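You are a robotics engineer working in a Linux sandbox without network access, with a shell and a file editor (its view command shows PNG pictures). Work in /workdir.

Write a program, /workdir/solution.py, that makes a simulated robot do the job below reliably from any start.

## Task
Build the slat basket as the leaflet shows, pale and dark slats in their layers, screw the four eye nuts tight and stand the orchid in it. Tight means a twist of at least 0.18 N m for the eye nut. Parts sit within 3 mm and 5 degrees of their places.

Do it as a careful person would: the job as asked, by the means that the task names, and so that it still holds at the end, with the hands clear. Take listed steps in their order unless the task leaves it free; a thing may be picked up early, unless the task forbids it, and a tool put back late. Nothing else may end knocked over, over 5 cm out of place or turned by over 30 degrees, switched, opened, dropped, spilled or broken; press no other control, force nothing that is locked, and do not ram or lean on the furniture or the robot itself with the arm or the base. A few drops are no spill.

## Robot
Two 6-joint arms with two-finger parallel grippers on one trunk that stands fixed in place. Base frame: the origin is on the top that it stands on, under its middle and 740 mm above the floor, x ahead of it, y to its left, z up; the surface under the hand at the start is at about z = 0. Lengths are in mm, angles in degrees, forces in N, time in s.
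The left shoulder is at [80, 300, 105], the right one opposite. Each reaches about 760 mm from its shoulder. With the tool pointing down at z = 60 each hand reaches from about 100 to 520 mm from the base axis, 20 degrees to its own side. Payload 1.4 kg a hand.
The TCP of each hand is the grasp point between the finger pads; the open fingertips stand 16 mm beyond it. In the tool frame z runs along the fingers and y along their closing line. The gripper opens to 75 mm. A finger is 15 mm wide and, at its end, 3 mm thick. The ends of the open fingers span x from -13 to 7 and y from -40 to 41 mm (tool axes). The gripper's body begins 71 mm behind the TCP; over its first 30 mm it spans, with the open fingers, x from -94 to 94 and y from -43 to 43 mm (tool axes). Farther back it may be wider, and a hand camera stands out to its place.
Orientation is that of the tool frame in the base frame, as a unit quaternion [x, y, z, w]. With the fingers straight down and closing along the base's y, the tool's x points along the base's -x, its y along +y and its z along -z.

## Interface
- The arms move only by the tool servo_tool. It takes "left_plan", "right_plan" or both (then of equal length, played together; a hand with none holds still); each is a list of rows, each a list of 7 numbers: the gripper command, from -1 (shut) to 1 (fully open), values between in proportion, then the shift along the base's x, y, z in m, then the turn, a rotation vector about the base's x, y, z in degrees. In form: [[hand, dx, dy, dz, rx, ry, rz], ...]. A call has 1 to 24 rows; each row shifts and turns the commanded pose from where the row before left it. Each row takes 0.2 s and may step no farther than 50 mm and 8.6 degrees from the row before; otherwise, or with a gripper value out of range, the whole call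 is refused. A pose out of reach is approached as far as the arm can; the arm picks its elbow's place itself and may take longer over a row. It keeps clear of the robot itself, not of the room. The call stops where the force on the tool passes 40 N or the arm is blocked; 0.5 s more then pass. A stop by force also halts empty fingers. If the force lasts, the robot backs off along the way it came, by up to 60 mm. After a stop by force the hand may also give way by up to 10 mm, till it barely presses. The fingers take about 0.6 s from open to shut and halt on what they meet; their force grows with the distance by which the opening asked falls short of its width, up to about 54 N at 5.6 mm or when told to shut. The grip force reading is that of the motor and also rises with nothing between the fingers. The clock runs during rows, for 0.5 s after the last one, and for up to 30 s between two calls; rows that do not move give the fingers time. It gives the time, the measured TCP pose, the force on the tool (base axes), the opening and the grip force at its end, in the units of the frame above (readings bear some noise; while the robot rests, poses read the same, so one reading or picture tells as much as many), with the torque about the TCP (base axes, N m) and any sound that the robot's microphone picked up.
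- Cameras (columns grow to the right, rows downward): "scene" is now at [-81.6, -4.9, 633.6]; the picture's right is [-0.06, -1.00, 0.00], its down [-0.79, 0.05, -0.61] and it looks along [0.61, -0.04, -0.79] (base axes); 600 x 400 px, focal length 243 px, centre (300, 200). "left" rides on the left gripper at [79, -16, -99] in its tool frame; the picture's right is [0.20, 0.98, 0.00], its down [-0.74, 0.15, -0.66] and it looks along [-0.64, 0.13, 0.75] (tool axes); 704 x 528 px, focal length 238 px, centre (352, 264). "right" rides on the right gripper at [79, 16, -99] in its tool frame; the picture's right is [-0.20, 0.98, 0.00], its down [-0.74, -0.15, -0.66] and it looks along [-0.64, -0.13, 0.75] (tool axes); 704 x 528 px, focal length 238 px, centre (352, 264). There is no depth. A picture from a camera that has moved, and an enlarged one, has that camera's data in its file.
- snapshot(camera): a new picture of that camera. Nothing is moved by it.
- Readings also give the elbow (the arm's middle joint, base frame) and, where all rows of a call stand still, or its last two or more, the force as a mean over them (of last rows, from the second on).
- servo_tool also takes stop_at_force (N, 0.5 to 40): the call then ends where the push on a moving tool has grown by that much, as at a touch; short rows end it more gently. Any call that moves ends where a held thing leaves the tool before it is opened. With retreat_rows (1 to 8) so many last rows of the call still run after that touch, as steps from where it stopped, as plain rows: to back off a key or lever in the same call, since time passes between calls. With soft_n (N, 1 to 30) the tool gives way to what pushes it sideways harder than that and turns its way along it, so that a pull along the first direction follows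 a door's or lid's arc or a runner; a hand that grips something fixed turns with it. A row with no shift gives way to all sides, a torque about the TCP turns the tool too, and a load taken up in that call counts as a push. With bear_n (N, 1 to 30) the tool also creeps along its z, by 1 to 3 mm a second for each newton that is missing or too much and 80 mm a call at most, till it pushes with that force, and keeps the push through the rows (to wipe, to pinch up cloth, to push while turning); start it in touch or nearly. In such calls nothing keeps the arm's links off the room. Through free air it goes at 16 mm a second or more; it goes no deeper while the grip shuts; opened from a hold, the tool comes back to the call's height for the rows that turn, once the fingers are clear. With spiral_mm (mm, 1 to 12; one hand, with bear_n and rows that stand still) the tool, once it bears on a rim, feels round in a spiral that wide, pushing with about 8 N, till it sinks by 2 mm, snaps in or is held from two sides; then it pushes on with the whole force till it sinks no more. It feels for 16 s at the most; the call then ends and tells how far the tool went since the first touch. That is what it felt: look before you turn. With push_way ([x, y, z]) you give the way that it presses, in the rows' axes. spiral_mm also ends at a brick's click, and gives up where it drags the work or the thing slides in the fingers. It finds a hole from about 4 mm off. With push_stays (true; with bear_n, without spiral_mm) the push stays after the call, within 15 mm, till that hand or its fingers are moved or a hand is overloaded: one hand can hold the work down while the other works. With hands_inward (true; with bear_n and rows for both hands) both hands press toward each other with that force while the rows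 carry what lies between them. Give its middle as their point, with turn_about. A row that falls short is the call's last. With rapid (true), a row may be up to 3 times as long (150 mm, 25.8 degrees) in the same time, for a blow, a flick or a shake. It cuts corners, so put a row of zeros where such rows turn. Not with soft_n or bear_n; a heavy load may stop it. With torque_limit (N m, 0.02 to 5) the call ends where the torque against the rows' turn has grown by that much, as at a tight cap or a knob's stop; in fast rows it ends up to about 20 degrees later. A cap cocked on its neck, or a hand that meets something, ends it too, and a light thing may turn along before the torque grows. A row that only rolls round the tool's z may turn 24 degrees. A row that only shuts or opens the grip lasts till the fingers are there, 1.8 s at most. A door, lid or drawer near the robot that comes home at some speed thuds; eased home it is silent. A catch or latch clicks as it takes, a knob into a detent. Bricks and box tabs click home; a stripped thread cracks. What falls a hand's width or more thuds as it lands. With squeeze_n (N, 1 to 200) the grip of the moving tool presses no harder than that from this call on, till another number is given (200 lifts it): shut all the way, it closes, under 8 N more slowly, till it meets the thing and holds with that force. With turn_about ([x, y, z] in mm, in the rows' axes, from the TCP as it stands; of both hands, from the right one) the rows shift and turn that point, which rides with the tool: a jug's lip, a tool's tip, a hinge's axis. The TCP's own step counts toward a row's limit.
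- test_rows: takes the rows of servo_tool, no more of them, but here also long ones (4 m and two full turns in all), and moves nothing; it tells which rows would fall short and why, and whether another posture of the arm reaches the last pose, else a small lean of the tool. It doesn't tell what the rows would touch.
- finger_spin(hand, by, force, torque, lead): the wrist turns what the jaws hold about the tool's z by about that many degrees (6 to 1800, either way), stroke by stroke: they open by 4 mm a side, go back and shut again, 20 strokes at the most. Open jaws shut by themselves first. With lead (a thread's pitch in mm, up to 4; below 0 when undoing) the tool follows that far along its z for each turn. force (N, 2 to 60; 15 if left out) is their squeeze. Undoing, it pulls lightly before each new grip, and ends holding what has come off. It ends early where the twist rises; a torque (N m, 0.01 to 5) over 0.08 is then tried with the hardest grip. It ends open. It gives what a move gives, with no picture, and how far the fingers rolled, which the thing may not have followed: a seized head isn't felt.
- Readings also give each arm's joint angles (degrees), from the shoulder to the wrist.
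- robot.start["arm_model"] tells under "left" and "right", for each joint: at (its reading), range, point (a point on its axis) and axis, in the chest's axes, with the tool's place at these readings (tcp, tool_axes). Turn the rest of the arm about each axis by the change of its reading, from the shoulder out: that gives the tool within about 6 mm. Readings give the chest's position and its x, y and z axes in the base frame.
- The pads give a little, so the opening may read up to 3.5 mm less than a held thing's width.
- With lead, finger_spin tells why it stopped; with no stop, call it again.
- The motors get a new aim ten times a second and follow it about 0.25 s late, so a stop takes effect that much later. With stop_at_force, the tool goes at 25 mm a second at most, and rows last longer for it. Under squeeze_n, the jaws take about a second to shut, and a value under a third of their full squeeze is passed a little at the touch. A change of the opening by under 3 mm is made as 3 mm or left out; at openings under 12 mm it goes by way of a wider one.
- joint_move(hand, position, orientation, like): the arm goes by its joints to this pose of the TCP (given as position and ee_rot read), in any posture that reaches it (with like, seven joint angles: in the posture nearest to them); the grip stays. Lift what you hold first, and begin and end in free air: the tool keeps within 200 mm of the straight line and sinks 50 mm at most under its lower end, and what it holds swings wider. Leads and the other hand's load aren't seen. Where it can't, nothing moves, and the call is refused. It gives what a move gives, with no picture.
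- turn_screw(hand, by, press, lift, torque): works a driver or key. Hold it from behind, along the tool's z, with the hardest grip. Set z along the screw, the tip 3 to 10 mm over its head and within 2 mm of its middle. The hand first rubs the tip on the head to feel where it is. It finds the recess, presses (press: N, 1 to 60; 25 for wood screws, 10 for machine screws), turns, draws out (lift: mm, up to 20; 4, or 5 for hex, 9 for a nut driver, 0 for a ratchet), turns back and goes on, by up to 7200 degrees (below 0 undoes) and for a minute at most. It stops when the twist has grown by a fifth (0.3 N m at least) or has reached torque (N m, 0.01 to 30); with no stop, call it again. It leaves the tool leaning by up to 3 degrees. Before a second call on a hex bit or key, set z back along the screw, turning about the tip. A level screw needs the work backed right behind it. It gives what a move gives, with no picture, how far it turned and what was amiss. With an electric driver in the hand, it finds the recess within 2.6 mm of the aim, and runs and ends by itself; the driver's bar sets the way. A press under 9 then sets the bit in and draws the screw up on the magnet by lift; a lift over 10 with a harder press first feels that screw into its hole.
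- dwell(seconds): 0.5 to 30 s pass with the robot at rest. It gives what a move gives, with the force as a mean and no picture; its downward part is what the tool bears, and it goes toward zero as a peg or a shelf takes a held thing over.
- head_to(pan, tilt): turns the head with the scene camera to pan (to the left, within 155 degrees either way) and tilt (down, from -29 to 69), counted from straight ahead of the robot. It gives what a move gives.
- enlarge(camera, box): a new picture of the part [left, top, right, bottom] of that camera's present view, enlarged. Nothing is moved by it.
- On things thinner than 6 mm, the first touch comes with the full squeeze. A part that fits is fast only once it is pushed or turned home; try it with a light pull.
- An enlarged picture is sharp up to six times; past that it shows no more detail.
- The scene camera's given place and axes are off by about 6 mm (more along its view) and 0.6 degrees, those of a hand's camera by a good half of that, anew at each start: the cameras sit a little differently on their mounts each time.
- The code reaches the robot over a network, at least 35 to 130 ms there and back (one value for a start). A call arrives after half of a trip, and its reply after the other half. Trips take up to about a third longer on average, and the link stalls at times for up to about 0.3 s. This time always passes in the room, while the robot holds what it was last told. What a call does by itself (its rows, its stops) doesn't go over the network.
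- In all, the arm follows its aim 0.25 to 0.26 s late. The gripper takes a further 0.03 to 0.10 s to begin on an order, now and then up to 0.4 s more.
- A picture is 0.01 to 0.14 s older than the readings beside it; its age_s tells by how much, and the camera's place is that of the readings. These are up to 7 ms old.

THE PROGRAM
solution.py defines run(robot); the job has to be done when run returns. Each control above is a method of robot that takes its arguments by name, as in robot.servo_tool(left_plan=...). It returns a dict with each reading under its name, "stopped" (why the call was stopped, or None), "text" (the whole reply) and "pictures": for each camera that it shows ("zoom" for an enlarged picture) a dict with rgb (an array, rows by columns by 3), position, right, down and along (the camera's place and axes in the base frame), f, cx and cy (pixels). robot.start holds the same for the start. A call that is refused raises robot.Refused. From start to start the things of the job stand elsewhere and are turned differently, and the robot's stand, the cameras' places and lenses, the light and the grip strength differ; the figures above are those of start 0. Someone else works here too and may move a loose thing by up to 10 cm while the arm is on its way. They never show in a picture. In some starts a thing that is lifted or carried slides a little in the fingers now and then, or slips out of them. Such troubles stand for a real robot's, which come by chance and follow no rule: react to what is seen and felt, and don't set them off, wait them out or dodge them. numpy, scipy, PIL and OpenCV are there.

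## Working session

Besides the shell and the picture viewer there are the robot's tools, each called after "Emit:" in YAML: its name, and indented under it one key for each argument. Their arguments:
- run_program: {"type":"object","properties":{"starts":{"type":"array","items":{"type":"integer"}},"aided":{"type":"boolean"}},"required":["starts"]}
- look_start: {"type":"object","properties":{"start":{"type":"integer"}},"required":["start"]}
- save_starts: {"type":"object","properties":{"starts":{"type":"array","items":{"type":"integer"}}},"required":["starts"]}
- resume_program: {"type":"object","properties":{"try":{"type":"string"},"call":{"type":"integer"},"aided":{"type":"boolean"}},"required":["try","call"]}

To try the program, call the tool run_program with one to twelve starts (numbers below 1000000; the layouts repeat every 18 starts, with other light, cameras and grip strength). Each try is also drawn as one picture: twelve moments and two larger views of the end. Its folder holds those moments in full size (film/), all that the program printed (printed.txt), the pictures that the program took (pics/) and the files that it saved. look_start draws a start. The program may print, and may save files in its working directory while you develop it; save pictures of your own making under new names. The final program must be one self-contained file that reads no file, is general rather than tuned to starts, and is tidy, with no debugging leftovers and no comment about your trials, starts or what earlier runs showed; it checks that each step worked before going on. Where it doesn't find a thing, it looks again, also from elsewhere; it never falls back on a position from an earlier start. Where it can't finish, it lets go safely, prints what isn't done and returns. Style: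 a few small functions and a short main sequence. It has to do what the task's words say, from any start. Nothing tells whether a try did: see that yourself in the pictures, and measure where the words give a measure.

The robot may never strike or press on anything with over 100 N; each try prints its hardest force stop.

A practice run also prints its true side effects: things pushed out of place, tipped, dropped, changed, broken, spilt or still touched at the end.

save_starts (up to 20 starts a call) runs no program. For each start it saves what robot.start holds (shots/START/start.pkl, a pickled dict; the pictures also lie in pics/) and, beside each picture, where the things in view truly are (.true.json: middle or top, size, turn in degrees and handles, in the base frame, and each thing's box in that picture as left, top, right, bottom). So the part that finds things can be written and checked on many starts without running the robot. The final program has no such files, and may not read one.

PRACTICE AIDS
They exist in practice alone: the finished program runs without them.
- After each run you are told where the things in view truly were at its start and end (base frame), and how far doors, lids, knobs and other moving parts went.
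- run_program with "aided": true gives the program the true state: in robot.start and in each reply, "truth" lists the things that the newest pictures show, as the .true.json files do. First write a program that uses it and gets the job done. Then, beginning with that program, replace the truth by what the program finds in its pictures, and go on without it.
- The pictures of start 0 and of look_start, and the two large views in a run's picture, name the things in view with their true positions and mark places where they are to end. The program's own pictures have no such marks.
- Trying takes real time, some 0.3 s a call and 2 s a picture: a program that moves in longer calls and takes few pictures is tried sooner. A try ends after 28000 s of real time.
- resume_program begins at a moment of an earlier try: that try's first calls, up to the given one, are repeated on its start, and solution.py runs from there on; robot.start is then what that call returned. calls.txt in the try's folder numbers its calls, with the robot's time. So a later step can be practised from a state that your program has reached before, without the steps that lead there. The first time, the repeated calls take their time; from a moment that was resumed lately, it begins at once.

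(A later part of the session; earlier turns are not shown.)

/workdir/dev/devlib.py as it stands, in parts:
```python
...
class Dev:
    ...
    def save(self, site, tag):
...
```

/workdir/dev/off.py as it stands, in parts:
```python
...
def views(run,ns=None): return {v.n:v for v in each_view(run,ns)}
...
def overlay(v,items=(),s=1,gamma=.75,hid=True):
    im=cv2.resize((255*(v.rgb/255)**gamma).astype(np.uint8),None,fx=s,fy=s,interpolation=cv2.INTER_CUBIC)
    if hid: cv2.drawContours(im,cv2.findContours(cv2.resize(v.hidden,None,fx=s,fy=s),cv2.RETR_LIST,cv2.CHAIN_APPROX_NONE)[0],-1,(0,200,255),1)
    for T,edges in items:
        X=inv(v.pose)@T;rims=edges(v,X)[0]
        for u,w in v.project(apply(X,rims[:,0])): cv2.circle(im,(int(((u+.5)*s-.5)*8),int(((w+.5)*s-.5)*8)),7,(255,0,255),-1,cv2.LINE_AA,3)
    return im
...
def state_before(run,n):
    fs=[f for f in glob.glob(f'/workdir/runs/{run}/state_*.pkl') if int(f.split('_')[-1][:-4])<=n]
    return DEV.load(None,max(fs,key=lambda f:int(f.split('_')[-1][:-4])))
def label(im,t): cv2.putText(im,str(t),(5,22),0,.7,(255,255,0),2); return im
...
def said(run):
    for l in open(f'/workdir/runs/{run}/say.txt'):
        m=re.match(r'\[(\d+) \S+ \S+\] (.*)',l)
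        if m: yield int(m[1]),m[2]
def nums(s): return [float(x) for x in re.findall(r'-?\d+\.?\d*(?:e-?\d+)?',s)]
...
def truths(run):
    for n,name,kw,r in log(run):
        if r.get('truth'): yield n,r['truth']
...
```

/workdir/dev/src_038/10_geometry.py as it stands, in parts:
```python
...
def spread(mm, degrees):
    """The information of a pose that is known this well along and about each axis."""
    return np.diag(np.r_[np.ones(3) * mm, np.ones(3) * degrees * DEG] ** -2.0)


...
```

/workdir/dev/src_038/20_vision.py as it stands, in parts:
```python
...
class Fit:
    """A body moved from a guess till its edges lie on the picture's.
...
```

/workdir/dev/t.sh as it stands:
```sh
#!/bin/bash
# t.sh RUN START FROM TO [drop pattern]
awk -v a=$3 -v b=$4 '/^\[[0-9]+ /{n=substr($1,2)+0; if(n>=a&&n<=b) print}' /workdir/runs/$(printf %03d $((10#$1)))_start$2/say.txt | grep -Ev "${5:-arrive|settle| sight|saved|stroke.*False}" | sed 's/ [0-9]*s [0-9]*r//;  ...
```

Emit:
run_program:
  starts: [73,74,75,76,77,78,89,86,98,101,102,90]
  aided: true

```text
start 73: the program ran to its end; ended at 2275 s after 1147 calls; force stops 0; side effects: none; picture: runs/038_start73/film.png
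truly, at the start (base frame, mm): pale slat middle [531.0, 204.0, 7.0], turned -87.0 degrees; pale slat middle [310.0, 37.0, 7.0], turned -10.0 degrees; pale slat middle [218.0, 139.0, 7.0], turned -5.0 degrees; pale slat middle [290.0, 91.0, 7.0], turned 1.0 degrees; dark slat middle [249.0, -279.0, 7.0], turned -22.0 degrees; dark slat middle [517.0, -356.0, 7.0], turned 94.0 degrees; dark slat middle [308.0, -351.0, 7.0], turned -2.0 degrees; dark slat middle [235.0, -408.0, 7.0], turned -168.0 degrees; pale slat middle [327.0, 272.0, 7.0], turned 2.0 degrees; pale slat middle [480.0, 312.0, 7.0], turned -83.0 degrees; pale slat middle [470.0, 117.0, 7.0], turned -84.0 degrees; pale slat middle [389.0, 398.0, 7.0], turned -63.0 degrees; dark slat middle [339.0, -464.0, 7.0], turned 3.0 degrees; dark slat middle [316.0, -566.0, 7.0], turned 144.0 degrees; basket orchid middle [450.0, -543.0, 72.0], turned -100.0 degrees; eye nut middle [383.0, -231.0, 7.0], turned -87.0 degrees
truly, at the end (base frame, mm): pale slat middle [317.0, -105.0, 100.0], turned -91.0 degrees; pale slat middle [377.0, -168.0, 30.0], turned -1.0 degrees; pale slat middle [440.0, -105.0, 44.0], turned 90.0 degrees; pale slat middle [379.0, -44.0, 30.0], turned -1.0 degrees; dark slat middle [378.0, -168.0, 58.0], turned -1.0 degrees; dark slat middle [380.0, -44.0, 114.0], turned 179.0 degrees; dark slat middle [440.0, -107.0, 72.0], turned 89.0 degrees; dark slat middle [379.0, -44.0, 58.0], turned 179.0 degrees; pale slat middle [378.0, -168.0, 86.0], turned 179.0 degrees; pale slat middle [379.0, -44.0, 86.0], turned -1.0 degrees; pale slat middle [316.0, -104.0, 44.0], turned -91.0 degrees; pale slat middle [440.0, -107.0, 100.0], turned -91.0 degrees; dark slat middle [317.0, -105.0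, 72.0], turned 89.0 degrees; dark slat middle [377.0, -168.0, 114.0], turned 179.0 degrees; basket orchid middle [378.0, -102.0, 108.0], turned 89.0 degrees; eye nut middle [439.0, -168.0, 140.0], turned 106.0 degrees

start 74: the program ran to its end; ended at 2007 s after 934 calls; force stops 0; side effects: none; picture: runs/038_start74/film.png
truly, at the start (base frame, mm): pale slat middle [311.0, -17.0, 7.0], turned 0.0 degrees; pale slat middle [282.0, 68.0, 7.0], turned 2.0 degrees; pale slat middle [307.0, 105.0, 7.0], turned 0.0 degrees; pale slat middle [307.0, 359.0, 7.0], turned 40.0 degrees; dark slat middle [310.0, -368.0, 7.0], turned 3.0 degrees; dark slat middle [348.0, -418.0, 7.0], turned 3.0 degrees; dark slat middle [343.0, -468.0, 7.0], turned 1.0 degrees; pale slat middle [267.0, 193.0, 7.0], turned -13.0 degrees; pale slat middle [239.0, 261.0, 7.0], turned -3.0 degrees; pale slat middle [421.0, 97.0, 7.0], turned -92.0 degrees; pale slat middle [473.0, 99.0, 7.0], turned -98.0 degrees; dark slat middle [295.0, -511.0, 7.0], turned -3.0 degrees; dark slat middle [594.0, -549.0, 7.0], turned 93.0 degrees; basket orchid middle [492.0, -514.0, 72.0], turned -10.0 degrees; eye nut middle [404.0, -284.0, 7.0], turned 96.0 degrees; eye nut middle [453.0, -345.0, 7.0], turned 44.0 degrees
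truly, at the end (base frame, mm): pale slat middle [380.0, -94.0, 30.0], turned 0.0 degrees; pale slat middle [442.0, -155.0, 44.0], turned -90.0 degrees; pale slat middle [442.0, -156.0, 100.0], turned -90.0 degrees; dark slat middle [380.0, -218.0, 58.0], turned 0.0 degrees; dark slat middle [380.0, -93.0, 58.0], turned 0.0 degrees; dark slat middle [318.0, -156.0, 72.0], turned 90.0 degrees; dark slat middle [380.0, -218.0, 114.0], turned 0.0 degrees; pale slat middle [318.0, -156.0, 44.0], turned -90.0 degrees; pale slat middle [317.0, -155.0, 100.0], turned -90.0 degrees; pale slat middle [380.0, -218.0, 86.0], turned -179.0 degrees; pale slat middle [379.0, -93.0, 86.0], turned 0.0 degrees; dark slat middle [442.0, -155.0, 72.0], turned 90.0 degrees; dark slat middle [594.0, -549.0, 7.0], turned 93.0 degrees; basket orchid middle [339.0, -362.0, 72.0], turned -12.0 degrees; eye nut middle [195.0, -569.0, 7.0], turned -150.0 degrees; eye nut middle [453.0, -345.0, 7.0], turned 44.0 degrees
Trouble: a slat would not go onto the rods
Trouble: no dark slat can be gripped
Trouble: no dark slat can be gripped
Trouble: no dark slat can be gripped
Trouble: no dark slat can be gripped
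Trouble: no dark slat can be gripped
Trouble: no dark slat can be gripped
Gave up, as no dark slat can be gripped. Not done: lay slat 14; screw on eye nut 1; screw on eye nut 2; screw on eye nut 3; screw on eye nut 4; stand the orchid in the basket

start 75: the program ran to its end; ended at 2377 s after 1160 calls; force stops 0; side effects: none; picture: runs/038_start75/film.png
truly, at the start (base frame, mm): pale slat middle [244.0, -59.0, 7.0], turned 13.0 degrees; pale slat middle [228.0, 3.0, 7.0], turned -179.0 degrees; pale slat middle [316.0, 40.0, 7.0], turned 0.0 degrees; pale slat middle [308.0, 83.0, 7.0], turned -4.0 degrees; dark slat middle [283.0, -359.0, 7.0], turned 5.0 degrees; dark slat middle [309.0, -413.0, 7.0], turned 4.0 degrees; dark slat middle [307.0, -464.0, 7.0], turned 7.0 degrees; dark slat middle [303.0, -514.0, 7.0], turned -3.0 degrees; pale slat middle [193.0, 145.0, 7.0], turned -5.0 degrees; pale slat middle [256.0, 265.0, 7.0], turned 176.0 degrees; pale slat middle [438.0, 64.0, 7.0], turned 94.0 degrees; pale slat middle [519.0, -30.0, 7.0], turned -91.0 degrees; dark slat middle [270.0, -646.0, 7.0], turned -32.0 degrees; dark slat middle [437.0, -404.0, 7.0], turned 103.0 degrees; basket orchid middle [472.0, -681.0, 72.0], turned -26.0 degrees; eye nut middle [208.0, -307.0, 7.0], turned -114.0 degrees
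truly, at the end (base frame, mm): pale slat middle [377.0, -268.0, 30.0], turned -1.0 degrees; pale slat middle [380.0, -143.0, 30.0], turned 178.0 degrees; pale slat middle [317.0, -205.0, 44.0], turned 89.0 degrees; pale slat middle [440.0, -206.0, 44.0], turned 90.0 degrees; dark slat middle [377.0, -268.0, 58.0], turned -1.0 degrees; dark slat middle [379.0, -143.0, 58.0], turned -1.0 degrees; dark slat middle [440.0, -206.0, 72.0], turned 89.0 degrees; dark slat middle [317.0, -205.0, 72.0], turned 89.0 degrees; pale slat middle [378.0, -268.0, 86.0], turned -1.0 degrees; pale slat middle [440.0, -206.0, 100.0], turned 88.0 degrees; pale slat middle [380.0, -143.0, 86.0], turned -1.0 degrees; pale slat middle [317.0, -205.0, 100.0], turned -91.0 degrees; dark slat middle [377.0, -267.0, 114.0], turned -1.0 degrees; dark slat middle [380.0, -144.0, 114.0], turned 179.0 degrees; basket orchid middle [378.0, -202.0, 108.0], turned 91.0 degrees; eye nut middle [317.0, -142.0, 140.0], turned -147.0 degrees

start 76: the program ran to its end; ended at 2498 s after 1236 calls; force stops 0; side effects: none; picture: runs/038_start76/film.png
truly, at the start (base frame, mm): pale slat middle [287.0, -42.0, 7.0], turned 0.0 degrees; pale slat middle [208.0, 16.0, 7.0], turned 5.0 degrees; pale slat middle [444.0, 165.0, 7.0], turned 101.0 degrees; pale slat middle [299.0, 98.0, 7.0], turned -3.0 degrees; dark slat middle [282.0, -328.0, 7.0], turned -9.0 degrees; dark slat middle [271.0, -394.0, 7.0], turned -5.0 degrees; dark slat middle [301.0, -444.0, 7.0], turned 2.0 degrees; dark slat middle [260.0, -506.0, 7.0], turned 1.0 degrees; pale slat middle [323.0, 184.0, 7.0], turned -16.0 degrees; pale slat middle [118.0, 137.0, 7.0], turned -21.0 degrees; pale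 slat middle [353.0, -87.0, 7.0], turned -1.0 degrees; pale slat middle [508.0, 66.0, 7.0], turned -83.0 degrees; dark slat middle [206.0, -655.0, 7.0], turned -64.0 degrees; dark slat middle [424.0, -494.0, 7.0], turned 100.0 degrees; basket orchid middle [566.0, -604.0, 72.0], turned -79.0 degrees; eye nut middle [406.0, -678.0, 7.0], turned -16.0 degrees
truly, at the end (base frame, mm): pale slat middle [376.0, -268.0, 30.0], turned -1.0 degrees; pale slat middle [380.0, -143.0, 30.0], turned -1.0 degrees; pale slat middle [316.0, -204.0, 100.0], turned 89.0 degrees; pale slat middle [316.0, -204.0, 44.0], turned 89.0 degrees; dark slat middle [440.0, -206.0, 72.0], turned 89.0 degrees; dark slat middle [378.0, -144.0, 114.0], turned -1.0 degrees; dark slat middle [379.0, -143.0, 58.0], turned -1.0 degrees; dark slat middle [377.0, -267.0, 58.0], turned -1.0 degrees; pale slat middle [379.0, -144.0, 86.0], turned 179.0 degrees; pale slat middle [377.0, -267.0, 86.0], turned 179.0 degrees; pale slat middle [440.0, -206.0, 44.0], turned -91.0 degrees; pale slat middle [439.0, -206.0, 100.0], turned -91.0 degrees; dark slat middle [316.0, -205.0, 72.0], turned 89.0 degrees; dark slat middle [376.0, -268.0, 114.0], turned 179.0 degrees; basket orchid middle [382.0, -205.0, 108.0], turned -1.0 degrees; eye nut middle [439.0, -268.0, 140.0], turned 91.0 degrees

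start 77: the program ran to its end; ended at 2394 s after 1200 calls; force stops 0; side effects: none; picture: runs/038_start77/film.png
truly, at the start (base frame, mm): pale slat middle [171.0, -27.0, 7.0], turned -164.0 degrees; pale slat middle [225.0, 110.0, 7.0], turned 6.0 degrees; pale slat middle [300.0, 164.0, 7.0], turned 1.0 degrees; pale slat middle [323.0, 205.0, 7.0], turned -1.0 degrees; dark slat middle [198.0, -226.0, 7.0], turned 0.0 degrees; dark slat middle [207.0, -304.0, 7.0], turned 13.0 degrees; dark slat middle [328.0, -363.0, 7.0], turned -4.0 degrees; dark slat middle [278.0, -539.0, 7.0], turned -154.0 degrees; pale slat middle [155.0, 230.0, 7.0], turned 102.0 degrees; pale slat middle [420.0, 355.0, 7.0], turned 56.0 degrees; pale slat middle [435.0, 85.0, 7.0], turned 85.0 degrees; pale slat middle [499.0, 170.0, 7.0], turned 96.0 degrees; dark slat middle [234.0, -428.0, 7.0], turned 16.0 degrees; dark slat middle [477.0, -405.0, 7.0], turned 2.0 degrees; basket orchid middle [473.0, -479.0, 72.0], turned -14.0 degrees; eye nut middle [360.0, -416.0, 7.0], turned -9.0 degrees
truly, at the end (base frame, mm): pale slat middle [315.0, -105.0, 44.0], turned -90.0 degrees; pale slat middle [377.0, -166.0, 30.0], turned -1.0 degrees; pale slat middle [440.0, -106.0, 44.0], turned 89.0 degrees; pale slat middle [380.0, -42.0, 86.0], turned -1.0 degrees; dark slat middle [317.0, -105.0, 72.0], turned 89.0 degrees; dark slat middle [379.0, -44.0, 114.0], turned -1.0 degrees; dark slat middle [379.0, -43.0, 58.0], turned -1.0 degrees; dark slat middle [439.0, -107.0, 72.0], turned -91.0 degrees; pale slat middle [377.0, -167.0, 86.0], turned 0.0 degrees; pale slat middle [317.0, -104.0, 100.0], turned -91.0 degrees; pale slat middle [380.0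, -43.0, 30.0], turned 0.0 degrees; pale slat middle [440.0, -107.0, 100.0], turned 89.0 degrees; dark slat middle [377.0, -167.0, 58.0], turned -1.0 degrees; dark slat middle [378.0, -168.0, 114.0], turned -1.0 degrees; basket orchid middle [377.0, -103.0, 108.0], turned 89.0 degrees; eye nut middle [439.0, -168.0, 140.0], turned 112.0 degrees

start 78: the program ran to its end; ended at 2312 s after 1170 calls; force stops 0; side effects: none; picture: runs/038_start78/film.png
truly, at the start (base frame, mm): pale slat middle [191.0, -164.0, 7.0], turned 70.0 degrees; pale slat middle [258.0, 35.0, 7.0], turned -165.0 degrees; pale slat middle [318.0, 120.0, 7.0], turned 18.0 degrees; pale slat middle [327.0, 199.0, 7.0], turned 6.0 degrees; dark slat middle [296.0, -275.0, 7.0], turned -3.0 degrees; dark slat middle [323.0, -317.0, 7.0], turned 0.0 degrees; dark slat middle [247.0, -371.0, 7.0], turned -7.0 degrees; dark slat middle [321.0, -469.0, 7.0], turned -155.0 degrees; pale slat middle [465.0, 303.0, 7.0], turned -145.0 degrees; pale slat middle [256.0, 386.0, 7.0], turned -101.0 degrees; pale slat middle [447.0, 101.0, 7.0], turned -84.0 degrees; pale slat middle [494.0, 127.0, 7.0], turned -88.0 degrees; dark slat middle [360.0, -557.0, 7.0], turned -7.0 degrees; dark slat middle [449.0, -361.0, 7.0], turned -88.0 degrees; basket orchid middle [558.0, -535.0, 72.0], turned -43.0 degrees; eye nut middle [378.0, -623.0, 7.0], turned -91.0 degrees
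truly, at the end (base frame, mm): pale slat middle [441.0, -107.0, 44.0], turned 89.0 degrees; pale slat middle [377.0, -168.0, 30.0], turned 179.0 degrees; pale slat middle [380.0, -43.0, 30.0], turned -1.0 degrees; pale slat middle [378.0, -168.0, 86.0], turned -1.0 degrees; dark slat middle [377.0, -168.0, 58.0], turned -1.0 degrees; dark slat middle [380.0, -44.0, 58.0], turned -1.0 degrees; dark slat middle [380.0, -44.0, 114.0], turned -1.0 degrees; dark slat middle [440.0, -107.0, 72.0], turned -91.0 degrees; pale slat middle [317.0, -103.0, 100.0], turned 89.0 degrees; pale slat middle [441.0, -106.0, 100.0], turned 89.0 degrees; pale slat middle [316.0, -103.0, 44.0], turned -91.0 degrees; pale slat middle [380.0, -43.0, 86.0], turned -1.0 degrees; dark slat middle [378.0, -168.0, 114.0], turned -1.0 degrees; dark slat middle [316.0, -105.0, 72.0], turned 89.0 degrees; basket orchid middle [377.0, -101.0, 108.0], turned 89.0 degrees; eye nut middle [317.0, -42.0, 140.0], turned -148.0 degrees

start 89: the program ran to its end; ended at 3129 s after 1417 calls; force stops 0; side effects: none; picture: runs/038_start89/film.png
truly, at the start (base frame, mm): pale slat middle [502.0, 277.0, 7.0], turned 74.0 degrees; pale slat middle [178.0, 9.0, 7.0], turned -104.0 degrees; pale slat middle [296.0, 93.0, 7.0], turned -55.0 degrees; pale slat middle [242.0, 396.0, 7.0], turned 21.0 degrees; dark slat middle [275.0, -234.0, 7.0], turned -2.0 degrees; dark slat middle [315.0, -303.0, 7.0], turned -15.0 degrees; dark slat middle [264.0, -368.0, 7.0], turned 6.0 degrees; dark slat middle [301.0, -433.0, 7.0], turned -1.0 degrees; pale slat middle [205.0, 205.0, 7.0], turned -10.0 degrees; pale slat middle [340.0, 326.0, 7.0], turned 4.0 degrees; pale slat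 middle [396.0, 173.0, 7.0], turned -82.0 degrees; pale slat middle [505.0, -1.0, 7.0], turned 102.0 degrees; dark slat middle [217.0, -558.0, 7.0], turned 99.0 degrees; dark slat middle [428.0, -340.0, 7.0], turned -90.0 degrees; basket orchid middle [535.0, -407.0, 72.0], turned -17.0 degrees; eye nut middle [642.0, -406.0, 7.0], turned -126.0 degrees
truly, at the end (base frame, mm): pale slat middle [380.0, -43.0, 85.0], turned -1.0 degrees; pale slat middle [378.0, -167.0, 30.0], turned 179.0 degrees; pale slat middle [380.0, -43.0, 30.0], turned 179.0 degrees; pale slat middle [316.0, -105.0, 100.0], turned -91.0 degrees; dark slat middle [378.0, -44.0, 113.0], turned -1.0 degrees; dark slat middle [379.0, -42.0, 57.0], turned -1.0 degrees; dark slat middle [377.0, -168.0, 58.0], turned -1.0 degrees; dark slat middle [440.0, -107.0, 72.0], turned 89.0 degrees; pale slat middle [439.0, -106.0, 100.0], turned -91.0 degrees; pale slat middle [317.0, -104.0, 44.0], turned -91.0 degrees; pale slat middle [440.0, -106.0, 44.0], turned -91.0 degrees; pale slat middle [377.0, -167.0, 86.0], turned -1.0 degrees; dark slat middle [316.0, -105.0, 72.0], turned -91.0 degrees; dark slat middle [377.0, -167.0, 114.0], turned 179.0 degrees; basket orchid middle [379.0, -102.0, 108.0], turned 89.0 degrees; eye nut middle [441.0, -44.0, 139.0], turned -38.0 degrees
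Trouble: no eye nut can be gripped
Trouble: no eye nut can be gripped
Trouble: no eye nut can be gripped
Trouble: an eye nut has slid out too far to be turned
Trouble: the right arm is held up

start 86: the program ran to its end; ended at 2419 s after 1199 calls; force stops 0; side effects: none; picture: runs/038_start86/film.png
truly, at the start (base frame, mm): pale slat middle [276.0, 43.0, 7.0], turned 18.0 degrees; pale slat middle [327.0, 112.0, 7.0], turned -2.0 degrees; pale slat middle [322.0, 160.0, 7.0], turned -4.0 degrees; pale slat middle [241.0, 231.0, 7.0], turned -166.0 degrees; dark slat middle [320.0, -239.0, 7.0], turned 7.0 degrees; dark slat middle [236.0, -295.0, 7.0], turned 10.0 degrees; dark slat middle [336.0, -357.0, 7.0], turned -1.0 degrees; dark slat middle [225.0, -409.0, 7.0], turned 12.0 degrees; pale slat middle [479.0, 349.0, 7.0], turned -54.0 degrees; pale slat middle [259.0, 323.0, 7.0], turned -2.0 degrees; pale slat middle [451.0, 135.0, 7.0], turned -92.0 degrees; pale slat middle [507.0, 142.0, 7.0], turned 79.0 degrees; dark slat middle [281.0, -533.0, 7.0], turned -120.0 degrees; dark slat middle [460.0, -332.0, 7.0], turned -76.0 degrees; basket orchid middle [548.0, -388.0, 72.0], turned -168.0 degrees; eye nut middle [482.0, 24.0, 7.0], turned -134.0 degrees
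truly, at the end (base frame, mm): pale slat middle [377.0, -168.0, 30.0], turned -1.0 degrees; pale slat middle [380.0, -43.0, 30.0], turned -1.0 degrees; pale slat middle [440.0, -106.0, 44.0], turned 89.0 degrees; pale slat middle [378.0, -168.0, 86.0], turned -1.0 degrees; dark slat middle [378.0, -168.0, 114.0], turned -1.0 degrees; dark slat middle [317.0, -105.0, 72.0], turned 89.0 degrees; dark slat middle [380.0, -44.0, 58.0], turned -1.0 degrees; pale slat middle [380.0, -44.0, 86.0], turned -1.0 degrees; pale slat middle [440.0, -106.0, 100.0], turned -91.0 degrees; pale slat middle [316.0, -103.0, 44.0], turned -91.0 degrees; pale slat middle [317.0, -104.0, 100.0], turned 89.0 degrees; dark slat middle [440.0, -107.0, 72.0], turned 89.0 degrees; dark slat middle [380.0, -44.0, 114.0], turned -1.0 degrees; basket orchid middle [377.0, -109.0, 108.0], turned -89.0 degrees; eye nut middle [439.0, -168.0, 140.0], turned 98.0 degrees; eye nut middle [317.0, -42.0, 140.0], turned -150.0 degrees

start 98: the simulator could not run this start; take another

start 101: the program ran to its end; ended at 3760 s after 1769 calls; force stops 0; side effects: none; picture: runs/038_start101/film.png
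truly, at the start (base frame, mm): pale slat middle [315.0, 57.0, 7.0], turned -8.0 degrees; pale slat middle [339.0, 102.0, 7.0], turned 0.0 degrees; pale slat middle [312.0, 159.0, 7.0], turned 1.0 degrees; pale slat middle [245.0, 204.0, 7.0], turned -5.0 degrees; dark slat middle [171.0, -156.0, 7.0], turned 28.0 degrees; dark slat middle [318.0, -287.0, 7.0], turned 12.0 degrees; dark slat middle [382.0, -360.0, 7.0], turned -180.0 degrees; dark slat middle [297.0, -433.0, 7.0], turned 9.0 degrees; pale slat middle [451.0, 333.0, 7.0], turned -84.0 degrees; pale slat middle [281.0, 399.0, 7.0], turned -94.0 degrees; pale slat middle [449.0, 101.0, 7.0], turned -87.0 degrees; pale slat middle [517.0, 134.0, 7.0], turned -90.0 degrees; dark slat middle [258.0, -541.0, 7.0], turned 171.0 degrees; dark slat middle [505.0, -538.0, 7.0], turned 174.0 degrees; basket orchid middle [461.0, -460.0, 72.0], turned -80.0 degrees; eye nut middle [503.0, -31.0, 7.0], turned -21.0 degrees
truly, at the end (base frame, mm): pale slat middle [379.0, -43.0, 30.0], turned -1.0 degrees; pale slat middle [317.0, -104.0, 44.0], turned -91.0 degrees; dark slat middle [379.0, -44.0, 114.0], turned -1.0 degrees; dark slat middle [317.0, -105.0, 72.0], turned -90.0 degrees; dark slat middle [380.0, -44.0, 58.0], turned -1.0 degrees; pale slat middle [440.0, -106.0, 100.0], turned 89.0 degrees; pale slat middle [380.0, -43.0, 86.0], turned 179.0 degrees; pale slat middle [441.0, -107.0, 44.0], turned -91.0 degrees; pale slat middle [317.0, -104.0, 100.0], turned -91.0 degrees; dark slat middle [439.0, -107.0, 72.0], turned -91.0 degrees; basket orchid middle [351.0, -273.0, 72.0], turned 4.0 degrees; eye nut middle [317.0, -42.0, 140.0], turned -155.0 degrees; blue nozzle middle [258.0, 620.0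, 14.0], turned -90.0 degrees; orange nozzle middle [168.0, 635.0, 14.0], turned -90.0 degrees
Trouble: a slat would not go onto the rods
Trouble: the right arm was stopped: stopped in row 17 (right hand): the held thing left the tool; the commanded pose is now the measured one
Trouble: the right arm was stopped: its way is out of reach
Trouble: the right arm was stopped: its way is out of reach
Trouble: the right arm was stopped: its way is out of reach
Trouble: the right arm was stopped: its way is out of reach
Trouble: the right arm was stopped: its way is out of reach
Trouble: the right arm was stopped: its way is out of reach
Trouble: no eye nut was found
Trouble: the right arm was stopped: its way is out of reach
Trouble: no eye nut can be gripped
Trouble: no eye nut can be gripped
Gave up, as no eye nut can be gripped. Not done: screw on eye nut 4; stand the orchid in the basket

start 102: the program ran to its end; ended at 2468 s after 1208 calls; force stops 0; side effects: none; picture: runs/038_start102/film.png
truly, at the start (base frame, mm): pale slat middle [337.0, 155.0, 7.0], turned 170.0 degrees; pale slat middle [323.0, 105.0, 7.0], turned 1.0 degrees; pale slat middle [410.0, 374.0, 7.0], turned 155.0 degrees; pale slat middle [323.0, 205.0, 7.0], turned -1.0 degrees; dark slat middle [250.0, -250.0, 7.0], turned 16.0 degrees; dark slat middle [266.0, -315.0, 7.0], turned 3.0 degrees; dark slat middle [283.0, -367.0, 7.0], turned 2.0 degrees; dark slat middle [315.0, -409.0, 7.0], turned -2.0 degrees; pale slat middle [425.0, 264.0, 7.0], turned -8.0 degrees; pale slat middle [192.0, 298.0, 7.0], turned 49.0 degrees; pale slat middle [465.0, 135.0, 7.0], turned -93.0 degrees; pale slat middle [215.0, 34.0, 7.0], turned 18.0 degrees; dark slat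 middle [327.0, -550.0, 7.0], turned 92.0 degrees; dark slat middle [440.0, -357.0, 7.0], turned -80.0 degrees; basket orchid middle [656.0, -400.0, 72.0], turned -66.0 degrees; eye nut middle [191.0, -161.0, 7.0], turned 20.0 degrees
truly, at the end (base frame, mm): pale slat middle [440.0, -107.0, 44.0], turned 89.0 degrees; pale slat middle [380.0, -43.0, 30.0], turned -1.0 degrees; pale slat middle [440.0, -107.0, 100.0], turned 89.0 degrees; pale slat middle [316.0, -103.0, 44.0], turned -91.0 degrees; dark slat middle [439.0, -107.0, 72.0], turned 89.0 degrees; dark slat middle [380.0, -44.0, 114.0], turned -1.0 degrees; dark slat middle [378.0, -168.0, 58.0], turned -1.0 degrees; dark slat middle [378.0, -43.0, 58.0], turned -1.0 degrees; pale slat middle [380.0, -43.0, 86.0], turned -1.0 degrees; pale slat middle [317.0, -105.0, 100.0], turned -91.0 degrees; pale slat middle [378.0, -168.0, 86.0], turned 179.0 degrees; pale slat middle [378.0, -168.0, 30.0], turned -1.0 degrees; dark slat middle [317.0, -105.0, 72.0], turned -91.0 degrees; dark slat middle [378.0, -168.0, 114.0], turned -1.0 degrees; basket orchid middle [379.0, -102.0, 108.0], turned 89.0 degrees; eye nut middle [315.0, -166.0, 140.0], turned 23.0 degrees

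start 90: the program ran to its end; ended at 2281 s after 1140 calls; force stops 0; side effects: none; picture: runs/038_start90/film.png
truly, at the start (base frame, mm): pale slat middle [278.0, 14.0, 7.0], turned 4.0 degrees; pale slat middle [362.0, 109.0, 7.0], turned -6.0 degrees; pale slat middle [331.0, 155.0, 7.0], turned 2.0 degrees; pale slat middle [302.0, 203.0, 7.0], turned 179.0 degrees; dark slat middle [182.0, -151.0, 7.0], turned -82.0 degrees; dark slat middle [311.0, -293.0, 7.0], turned -9.0 degrees; dark slat middle [298.0, -364.0, 7.0], turned -5.0 degrees; dark slat middle [266.0, -424.0, 7.0], turned -5.0 degrees; pale slat middle [270.0, 254.0, 7.0], turned 10.0 degrees; pale slat middle [363.0, 314.0, 7.0], turned -3.0 degrees; pale slat middle [426.0, 399.0, 7.0], turned 1.0 degrees; pale slat middle [511.0, 158.0, 7.0], turned -101.0 degrees; dark slat middle [262.0, -506.0, 7.0], turned 178.0 degrees; dark slat middle [472.0, -551.0, 7.0], turned 10.0 degrees; basket orchid middle [612.0, -359.0, 72.0], turned -1.0 degrees; eye nut middle [539.0, -442.0, 7.0], turned 162.0 degrees
truly, at the end (base frame, mm): pale slat middle [440.0, -107.0, 44.0], turned -91.0 degrees; pale slat middle [377.0, -168.0, 30.0], turned -1.0 degrees; pale slat middle [380.0, -43.0, 30.0], turned 0.0 degrees; pale slat middle [315.0, -103.0, 44.0], turned 89.0 degrees; dark slat middle [376.0, -168.0, 58.0], turned 179.0 degrees; dark slat middle [316.0, -105.0, 72.0], turned 89.0 degrees; dark slat middle [439.0, -107.0, 72.0], turned 89.0 degrees; dark slat middle [378.0, -42.0, 58.0], turned -1.0 degrees; pale slat middle [376.0, -168.0, 86.0], turned 179.0 degrees; pale slat middle [379.0, -43.0, 86.0], turned -1.0 degrees; pale slat middle [439.0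, -107.0, 100.0], turned -91.0 degrees; pale slat middle [315.0, -105.0, 100.0], turned -91.0 degrees; dark slat middle [376.0, -168.0, 114.0], turned 179.0 degrees; dark slat middle [378.0, -44.0, 114.0], turned -1.0 degrees; basket orchid middle [378.0, -102.0, 108.0], turned 89.0 degrees; eye nut middle [441.0, -44.0, 140.0], turned 86.0 degrees
```

```bash
cd /workdir/dev; grep -h "TROUBLE\|DONE" /workdir/runs/038_start74/say.txt | cut -c1-70 | tail -12; echo; n=$(grep -m1 TROUBLE /workdir/runs/038_start74/say.txt | sed 's/^\[\([0-9]*\).*/\1/'); echo $n; W=170 ./t.sh 38 74 $((n-150)) $((n+5)) 'arrive|settle| sight|saved|seen' | tail -60 | head -40
```

```text
[378 672s 700r] DONE lay slat 9
[421 747s 763r] DONE lay slat 10
[572 984s 996r] TROUBLE a slat would not go onto the rods Traceback (m
[607 1058s 1051r] DONE lay slat 11
[646 1137s 1110r] DONE lay slat 12
[669 1176s 1137r] DONE lay slat 13
[669 1176s 1177r] TROUBLE no dark slat can be gripped Traceback (most 
[670 1208s 1227r] TROUBLE no dark slat can be gripped Traceback (most 
[756 1477s 1495r] TROUBLE no dark slat can be gripped Traceback (most 
[819 1675s 1709r] TROUBLE no dark slat can be gripped Traceback (most 
[875 1809s 1892r] TROUBLE no dark slat can be gripped Traceback (most 
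[933 1972s 2110r] TROUBLE no dark slat can be gripped Traceback (most 

572
[436] move pale slat right 6.85 [225.12 -49.28] [ 450.52 -148.25   98.8 ] [52.69 12.93] 40.0 17.2 True
[442]  confirm True 0.75 [-2.98 -3.86  1.51] 8.51
[447]  pick right [0.34 0.57 0.05] 16.7
[449]  held 0.94 106 [ 0.84  0.17 -0.53  0.06 -0.07  0.25]
[451]  held 0.93 104 [-0.51  0.28 -0.06  0.14 -0.15 -0.23]
[456]  probe [0. 0.] 9.97 [1.9 0.4 3.8] [1.05 0.55 9.65 0.73 0.54 9.99]
[457]  held 0.89 107 [ 0.2   0.17  0.66  0.08  0.77 -0.22]
[459]  held 0.89 105 [-0.38  0.01  0.04  0.02 -0.06  0.01]
[462]  probe [0. 0.] 10.75 [0.9 0.4 4.8] [-0.22 -0.26 10.01 -0.48 -0.27 10.81]
[463]  held 0.85 106 [-0.21  0.02  0.37  0.07  0.39 -0.01]
[465]  held 0.87 107 [ 0.3  -0.   -0.    0.03  0.01  0.  ]
[471]  probe [2.2 0. ] 9.6 [1.5 0.4 4.5] [ 0.25 -0.07  8.82  0.47 -0.08  9.66]
[472]  held 0.84 107 [-0.26  0.06  0.79  0.01  0.83 -0.08]
[474]  held 0.9 107 [ 0.21 -0.   -0.   -0.03  0.03 -0.01]
[477]  probe [-2.2  0. ] 10.69 [2.6 0.  4.5] [-0.43  0.25  9.35 -0.31  0.24 10.8 ]
[478]  held 0.84 106 [-0.51  0.07  0.78  0.    0.73 -0.03]
[480]  held 0.9 107 [-0.24  0.    0.03  0.   -0.02  0.02]
[483]  probe [0. 2.] 8.6 [ 0.8 -0.5  2.6] [1.99 0.81 7.26 2.   0.78 8.69]
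[484]  held 0.88 108 [-0.46  0.01  1.97 -0.03  2.04 -0.04]
[486]  held 0.9 108 [ 0.41 -0.02 -0.01 -0.03  0.03 -0.  ]
[490]  probe [ 0. -2.] 13.82 [ 1.  -0.6  4.7] [-0.05  0.37 12.32 -0.03  0.36 13.93]
[491]  held 0.88 108 [-0.31  0.01  0.83 -0.04  0.83  0.01]
[493]  held 0.87 107 [-0.65  0.    0.04 -0.04 -0.04  0.01]
[497]  probe [2.2 2. ] 13.73 [ 1.5 -1.2  5.5] [ 0.9   1.56 11.63  0.68  1.54 13.87]
[498]  held 0.94 109 [-0.32 -0.04  1.08  0.04  1.09  0.04]
[500]  held 0.91 108 [ 0.64 -0.    0.01 -0.03  0.08 -0.02]
[503]  probe [ 2.2 -2. ] 13.65 [1.3 0.  4.6] [-0.96  0.02 11.93 -0.34  0.01 13.78]
[504]  held 0.89 109 [-0.31  0.02  0.87 -0.03  0.88  0.01]
[506]  held 0.87 109 [-0.47  0.01  0.03 -0.02 -0.02  0.01]
[510]  probe [-2.2  2. ] 13.27 [0.3 0.8 3.9] [ 1.5   0.81 11.86  1.11  0.8  13.36]
[511]  held 0.9 110 [ 0.72  0.03  0.72 -0.02  0.8  -0.06]
[513]  held 0.9 108 [ 0.54 -0.    0.   -0.02  0.04 -0.01]
[516]  probe [-2.2 -2. ] 11.41 [ 1.3 -0.3  4. ] [-0.44 -0.2  10.41 -0.43 -0.21 11.49]
[517]  held 0.84 110 [-1.14  0.05  0.72 -0.01  0.7   0.06]
[519]  held 0.84 110 [ 0.07 -0.03  0.   -0.    0.02 -0.02]
[523]  probe [4.5 0. ] 10.27 [1.4 0.8 4.1] [-0.81 -0.42  9.99 -0.43 -0.43 10.28]
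[524]  held 0.86 110 [ 1.44  0.01  0.43  0.03  0.4  -0.01]
[526]  held 0.83 110 [ 0.92  0.01  0.02  0.03 -0.02  0.01]
[529]  probe [3.18 3.18] 10.59 [-0.7  0.4  3.2] [ 0.36 -0.69  9.85  0.07 -0.7  10.66]
[530]  held 0.82 121 [ 4.46 -0.02  0.39 -0.03  0.77 -0.1 ]
```

```bash
cd /workdir/dev; for s in 73 74 75 76 77 78 89 86 101 102 90; do echo -n "$s: "; grep -h " probe" /workdir/runs/038_start$s/say.txt | sed 's/^[^]]*\] *probe \[[^]]*\] \([-0-9.]*\).*/\1/' | tr '\n' ' '; echo; done
```

```text
73: -0.92 0.14 -0.57 11.49 -0.58 -0.29 -0.75 -2.55 2.6 12.84 -1.42 -0.42 1.47 -0.57 -2.01 -0.92 
74: -1.74 0.13 -1.33 -0.91 -0.95 -0.57 2.16 -0.52 14.49 0.19 13.47 14.23 13.61 -0.54 9.97 10.75 9.6 10.69 8.6 13.82 13.73 13.65 13.27 11.41 10.27 10.59 13.67 11.21 11.04 11.03 12.9 11.7 13.2 0.48 0.22 -0.4 
75: -0.26 -1.24 -0.29 -0.23 -0.95 -1.06 -0.6 0.03 -1.37 -1.97 12.35 12.08 11.66 11.86 5.41 12.52 2.65 -0.55 -1.66 9.59 -0.52 
76: 0.19 -1.87 -1.95 -0.03 -1.57 0.17 -1.26 -0.79 0.02 -0.29 0.65 -1.34 12.13 13.29 12.12 -0.03 -1.0 -0.2 
77: 0.17 -1.49 0.21 -0.56 -1.61 0.12 -0.33 -1.06 -0.69 13.14 13.49 13.49 0.07 -1.31 -0.69 0.4 0.58 
78: -1.2 0.83 -0.84 -0.2 -1.47 -0.34 13.1 2.39 -1.09 12.57 12.66 12.57 0.73 -0.45 -0.43 0.85 1.88 -1.65 
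89: 0.35 -1.79 -1.01 -0.59 -0.08 -0.21 -1.2 -0.25 -0.31 -0.75 -1.69 -0.89 -0.43 -1.64 
86: -0.48 -0.21 -2.41 -1.31 -2.04 -0.42 -2.34 0.62 -0.58 14.52 13.77 13.83 1.56 14.61 14.39 14.7 -0.73 -1.14 -0.05 9.66 9.21 0.33 
101: -0.01 -1.85 0.11 2.31 0.94 -0.28 -1.69 10.57 -0.83 1.91 -0.6 13.58 13.72 15.64 14.81 16.11 13.81 16.47 15.44 14.66 9.57 14.52 16.95 16.01 16.82 7.81 10.06 14.14 16.34 13.81 0.19 -1.14 11.19 2.02 12.02 12.51 12.57 12.16 13.37 12.32 12.97 -0.0 
102: -0.52 -1.17 0.4 -0.85 0.73 11.42 12.3 12.36 12.45 12.56 3.22 0.01 -0.57 14.04 -0.53 -0.94 14.64 1.03 -0.04 -0.93 -1.27 
90: 0.83 1.7 -0.49 -0.35 -0.01 9.32 -0.99 -2.37 -0.65 3.16 -0.09 -0.32 -0.86 -1.52 -1.01 
```

```bash
cd /workdir/dev; cat > /tmp/a.py <<'E'
import sys; sys.path.insert(0,'/workdir/dev'); from off import *
for run in sys.argv[1:]:
    TR=dict(truths(run)); mv=None; first=True; rows=[]
    lines=list(said(run))
    for i,(n,l) in enumerate(lines):
        if l.startswith('move'): mv=l; first=True
        if l.startswith(' sight'): sg=l
        if l.startswith(' probe'):
            lag=nums(l.split(']')[1])[0]
            if first:
                th=TR[min(k for k in TR if k>n)]; th=th['things'] if isinstance(th,dict) else th
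                S=[t for t in th if 'slat' in t['name']]; h=max(S,key=lambda t:t['centre'][2])
                below=[t for t in S if t is not h and np.hypot(*np.subtract(t['centre'],h['centre'])[:2])<20 and t['centre'][2]>10]
                d=np.subtract(h['centre'],np.mean([t['centre'] for t in below],0))[:2] if below else None
                a=mv.split(']')[-1].split(); v=vec(sg); s1=nums(sg.split('[')[0]); s2=nums(sg.split(']')[1].split('[')[0])
                if lag>5: print(run[-3:],n,f'lag {lag:4.1f}',mv.split()[3],'cost',mv.split()[4],'to',vec(mv)[1].round(),'along',vec(mv)[2][0],'tilt',a[0],'true off',d,h.get('yaw'),h.get('tilt'),'| jig',s1,v[0].round(1),'bask',s2,v[1][[0,1,5]].round(1))
            first=False
E
python3 /tmp/a.py 038_start{73,74,75,76,77,78,86,101,102,90}
```

```text
t73 239 lag 11.5 left cost 1.04 to [ 302. -104.   43.] along -1.17 tilt 25.99 true off None -90.0 1 | jig [0.81, 270.0] [1.9 1.  2.5 0.  1.  0.2] bask [0.75, 195.0] [ 0.3 -0.   0. ]
t73 373 lag 12.8 right cost 0.74 to [ 364. -166.   85.] along 22.44 tilt 14.0 true off [1.5 0. ] -180.0 0 | jig [0.89, 228.0] [ 0.9 -0.9  1.   0.   0.6  0.1] bask [0.89, 227.0] [-0.  0.  0.]
t74 368 lag 14.5 right cost 0.87 to [ 389. -211.   85.] along -2.97 tilt 31.98 true off [4. 0.] -179.0 0 | jig [0.76, 238.0] [ 1.4 -0.5 -0.6  0.5  0.3  0.3] bask [0.75, 231.0] [-0. -0.  0.]
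t74 398 lag 13.5 left cost 1.71 to [388. -87.  85.] along -5.31 tilt 40.15 true off [3.  2.5] 0.0 2 | jig [0.71, 312.0] [ 1.4  0.   0.9 -0.3  0.3  0.1] bask [0.69, 296.0] [ 0.  -0.1 -0.1]
t74 456 lag 10.0 right cost 6.85 to [ 451. -148.   99.] along 52.69 tilt 40.0 true off [-4.  1.] -90.0 1 | jig [0.51, 193.0] [-1.4 -3.4  3.7  0.5 -0.2 -0.1] bask [0.56, 170.0] [-0. -0. -0.]
t74 597 lag 13.2 left cost 7.69 to [ 451. -148.   99.] along -77.31 tilt 40.16 true off [ 0. -5.] -91.0 2 | jig [0.82, 409.0] [ 2.5 -0.8  0.6 -0.3  0.4  0.1] bask [0.82, 360.0] [ 1.2 -0.2  0.1]
t75 404 lag 12.3 right cost 3.73 to [ 438. -204.   99.] along 34.69 tilt 40.0 true off [3. 0.] 91.0 1 | jig [0.84, 153.0] [ 3.9 -3.3  1.6  0.3  0.2  0.6] bask [0.82, 152.0] [ 0.1 -0.1  0. ]
t75 509 lag  9.6 right cost 0.37 to [ 376. -143.  113.] along 20.64 tilt 20.01 true off [-3.67  1.67] 180.0 2 | jig [0.82, 351.0] [ 0.8 -0.9  0.3 -0.   0.  -0.1] bask [0.8, 304.0] [-0.  -0.   0.1]
t76 484 lag 12.1 left cost 1.74 to [ 311. -202.   99.] along -25.31 tilt 40.14 true off [ 0.  -2.5] 90.0 1 | jig [0.63, 367.0] [1.4 1.7 2.6 0.1 0.5 0.1] bask [0.59, 321.0] [0.1 0.1 0. ]
t77 385 lag 13.1 left cost 0.88 to [376. -44.  85.] along -2.97 tilt 31.91 true off [2.5 1. ] 0.0 0 | jig [0.71, 283.0] [ 0.9  0.2 -0.9  0.4  0.6  0.5] bask [0.65, 248.0] [ 0.1 -0.1  0. ]
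t78 320 lag 13.1 right cost 1.9 to [ 433. -108.   71.] along -2.97 tilt 31.98 true off [ 1. -1.] -90.0 1 | jig [0.94, 260.0] [ 2.4 -1.  -1.8 -0.   0.7  0.2] bask [0.95, 222.0] [0.2 0.  0. ]
t78 381 lag 12.6 right cost 1.61 to [ 371. -170.   85.] along -5.31 tilt 39.94 true off [5.  1.5] 0.0 0 | jig [0.65, 231.0] [ 1.7 -1.1 -0.3 -0.1  0.3 -0.2] bask [0.61, 209.0] [-0. -0.  0.]
t86 374 lag 14.5 left cost 1.19 to [386. -40.  85.] along -2.97 tilt 32.01 true off [2.  1.5] 0.0 2 | jig [0.75, 284.0] [ 1.  -0.4 -0.2 -0.4  0.6 -0.1] bask [0.74, 274.0] [ 0. -0.  0.]
t86 429 lag 14.6 right cost 2.09 to [ 449. -102.   99.] along -5.31 tilt 40.0 true off [0.5 3.5] -90.0 1 | jig [0.79, 236.0] [ 1.8 -0.4 -1.9 -0.   0.3  0.1] bask [0.79, 224.0] [ 0.1 -0.  -0. ]
t86 520 lag  9.7 right cost 2.17 to [386. -40. 113.] along -1.17 tilt 26.0 true off [-6.  3.] -1.0 3 | jig [0.78, 394.0] [ 0.8 -0.2 -0.6 -0.1  0.2 -0.2] bask [0.75, 330.0] [ 0. -0. -0.]
101 341 lag 10.6 right cost 0.46 to [ 321. -101.   71.] along 0.64 tilt 19.98 true off [ 2. -3.] -90.0 1 | jig [0.82, 335.0] [ 0.9 -1.3  0.5  0.   0.9  0.2] bask [0.81, 280.0] [ 0.2  0.  -0.1]
101 416 lag 13.6 left cost 4.76 to [ 445. -100.   99.] along -45.31 tilt 40.4 true off [ 0.5 -3. ] -90.0 2 | jig [0.75, 393.0] [ 1.4 -0.6  0.2 -0.   0.   0. ] bask [0.74, 361.0] [ 0.7  0.1 -0.1]
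101 576 lag 13.8 right cost 2.87 to [ 445. -100.   99.] along -25.31 tilt 40.0 true off [0.  3.5] 90.0 1 | jig [0.69, 289.0] [ 1.4 -1.   1.  -0.2  0.2 -0.6] bask [0.67, 262.0] [ 0.4 -0.  -0.2]
101 634 lag 11.2 right cost 1.7 to [ 383. -163.  113.] along 38.83 tilt 25.96 true off [-4.  2.] 179.0 0 | jig [0.63, 229.0] [ 0.9 -1.8  0.2 -0.7 -0.8 -1.2] bask [0.62, 229.0] [ 0.   0.  -0.1]
101 663 lag 12.0 right cost 1.81 to [382. -39. 113.] along 18.83 tilt 26.0 true off [-5.    2.67] 0.0 0 | jig [0.67, 324.0] [ 0.2 -0.5  1.  -0.5 -0.8 -0.3] bask [0.63, 285.0] [-0.1  0.2  0. ]
102 278 lag 11.4 right cost 0.5 to [379. -41.  57.] along 0.64 tilt 19.95 true off [-4.  4.] -1.0 2 | jig [0.76, 302.0] [ 0.5  0.1  1.7 -1.   0.1 -0.2] bask [0.79, 243.0] [0.8 0.2 0. ]
102 400 lag 14.0 right cost 0.01 to [ 379. -165.   85.] along 0.64 tilt 20.0 true off [ 2. -1.] -180.0 0 | jig [0.78, 248.0] [ 1.4 -0.2 -0.5  0.3  0.3  0. ] bask [0.77, 243.0] [-0. -0.  0.]
102 454 lag 14.6 left cost 2.62 to [ 441. -103.   99.] along -45.31 tilt 39.98 true off [ 0.5 -2. ] 90.0 3 | jig [0.69, 388.0] [ 2.6 -1.  -0.7 -0.5  0.2  0.3] bask [0.68, 353.0] [ 0.3 -0.1  0.2]
t90 290 lag  9.3 right cost 0.18 to [370. -41.  57.] along 0.64 tilt 19.99 true off [-4.  2.] -1.0 2 | jig [0.82, 301.0] [ 1.2 -0.6  0.8  0.1  0.1 -0.4] bask [0.78, 238.0] [0.1 0.1 0. ]
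```

```bash
cd /workdir/dev; cat > /tmp/a.py <<'E'
import sys; sys.path.insert(0,'/workdir/dev'); from off import *
run='038_start74'
for n,tr in truths(run):
    if n==453:
        for t in (tr['things'] if isinstance(tr,dict) else tr): print(t)
ims=[]
for run,n in (('038_start74',368),('038_start74',456),('038_start101',416),('038_start86',520)):
    S=[k for k,l in said(run) if l.startswith(' sight') and k<n][-1]; site=state_before(run,n); v=views(run,[S])[S]; print(S)
    jig=Fit(v,site.jig,site.jig_edges,spread(4,1.5),(6,4,3,2))
    ims.append(label(overlay(v,[(jig.pose,site.jig_edges)]),f'{run} {S}'))
Image.fromarray(np.vstack([np.hstack(ims[:2]),np.hstack(ims[2:])])).save('/tmp/m.png')
E
python3 /tmp/a.py | cut -c1-250
```

```text
{'name': 'pale slat', 'centre': [380.0, -218.0, 30.0], 'size': [160.0, 18.0, 14.0], 'yaw': 0.0, 'tilt': 0, 'foot_top_z': [23.0, 37.0]}
{'name': 'pale slat', 'centre': [380.0, -94.0, 30.0], 'size': [160.0, 18.0, 14.0], 'yaw': 0.0, 'tilt': 0, 'foot_top_z': [23.0, 37.0]}
{'name': 'pale slat', 'centre': [442.0, -155.0, 44.0], 'size': [160.0, 18.0, 14.0], 'yaw': -90.0, 'tilt': 0, 'foot_top_z': [37.0, 51.0]}
{'name': 'pale slat', 'centre': [445.0, -154.0, 145.0], 'size': [160.0, 18.0, 14.0], 'yaw': -90.0, 'tilt': 1, 'foot_top_z': [137.0, 153.0]}
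{'name': 'dark slat', 'centre': [380.0, -93.0, 58.0], 'size': [160.0, 18.0, 14.0], 'yaw': 0.0, 'tilt': 0, 'foot_top_z': [51.0, 65.0]}
{'name': 'dark slat', 'centre': [318.0, -156.0, 72.0], 'size': [160.0, 18.0, 14.0], 'yaw': 90.0, 'tilt': 0, 'foot_top_z': [65.0, 79.0]}
{'name': 'pale slat', 'centre': [318.0, -156.0, 44.0], 'size': [160.0, 18.0, 14.0], 'yaw': -90.0, 'tilt': 0, 'foot_top_z': [37.0, 51.0]}
{'name': 'pale slat', 'centre': [239.0, 261.0, 7.0], 'size': [160.0, 18.0, 14.0], 'yaw': -3.0, 'tilt': 0, 'foot_top_z': [0.0, 14.0]}
{'name': 'pale slat', 'centre': [380.0, -218.0, 86.0], 'size': [160.0, 18.0, 14.0], 'yaw': -179.0, 'tilt': 0, 'foot_top_z': [79.0, 93.0]}
{'name': 'pale slat', 'centre': [379.0, -93.0, 86.0], 'size': [160.0, 18.0, 14.0], 'yaw': 0.0, 'tilt': 0, 'foot_top_z': [79.0, 93.0]}
{'name': 'dark slat', 'centre': [442.0, -155.0, 72.0], 'size': [160.0, 18.0, 14.0], 'yaw': 90.0, 'tilt': 0, 'foot_top_z': [65.0, 79.0]}
{'name': 'basket orchid', 'centre': [492.0, -514.0, 72.0], 'size': [79.0, 52.0, 144.0], 'yaw': -10.0, 'tilt': 0, 'foot_top_z': [0.0, 144.0]}
{'name': 'basket floor', 'centre': [379.0, -155.0, 69.0], 'size': [160.0, 142.0, 121.0], 'yaw': -90.0, 'tilt': 0, 'foot_top_z': [9.0, 130.0]}
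{'name': 'basket leaflet', 'centre': [634.0, -146.0, 133.0], 'size': [420.0, 193.0, 265.0], 'yaw': -90.0, 'tilt': 0, 'foot_top_z': [0.0, 265.0]}
{'name': 'blue nozzle', 'centre': [258.0, 570.0, 14.0], 'size': [20.0, 20.0, 27.0], 'yaw': -90.0, 'tilt': 0, 'foot_top_z': [0.0, 27.0]}
{'name': 'orange nozzle', 'centre': [168.0, 585.0, 14.0], 'size': [20.0, 20.0, 27.0], 'yaw': -90.0, 'tilt': 0, 'foot_top_z': [0.0, 27.0]}
366
454
413
518
```

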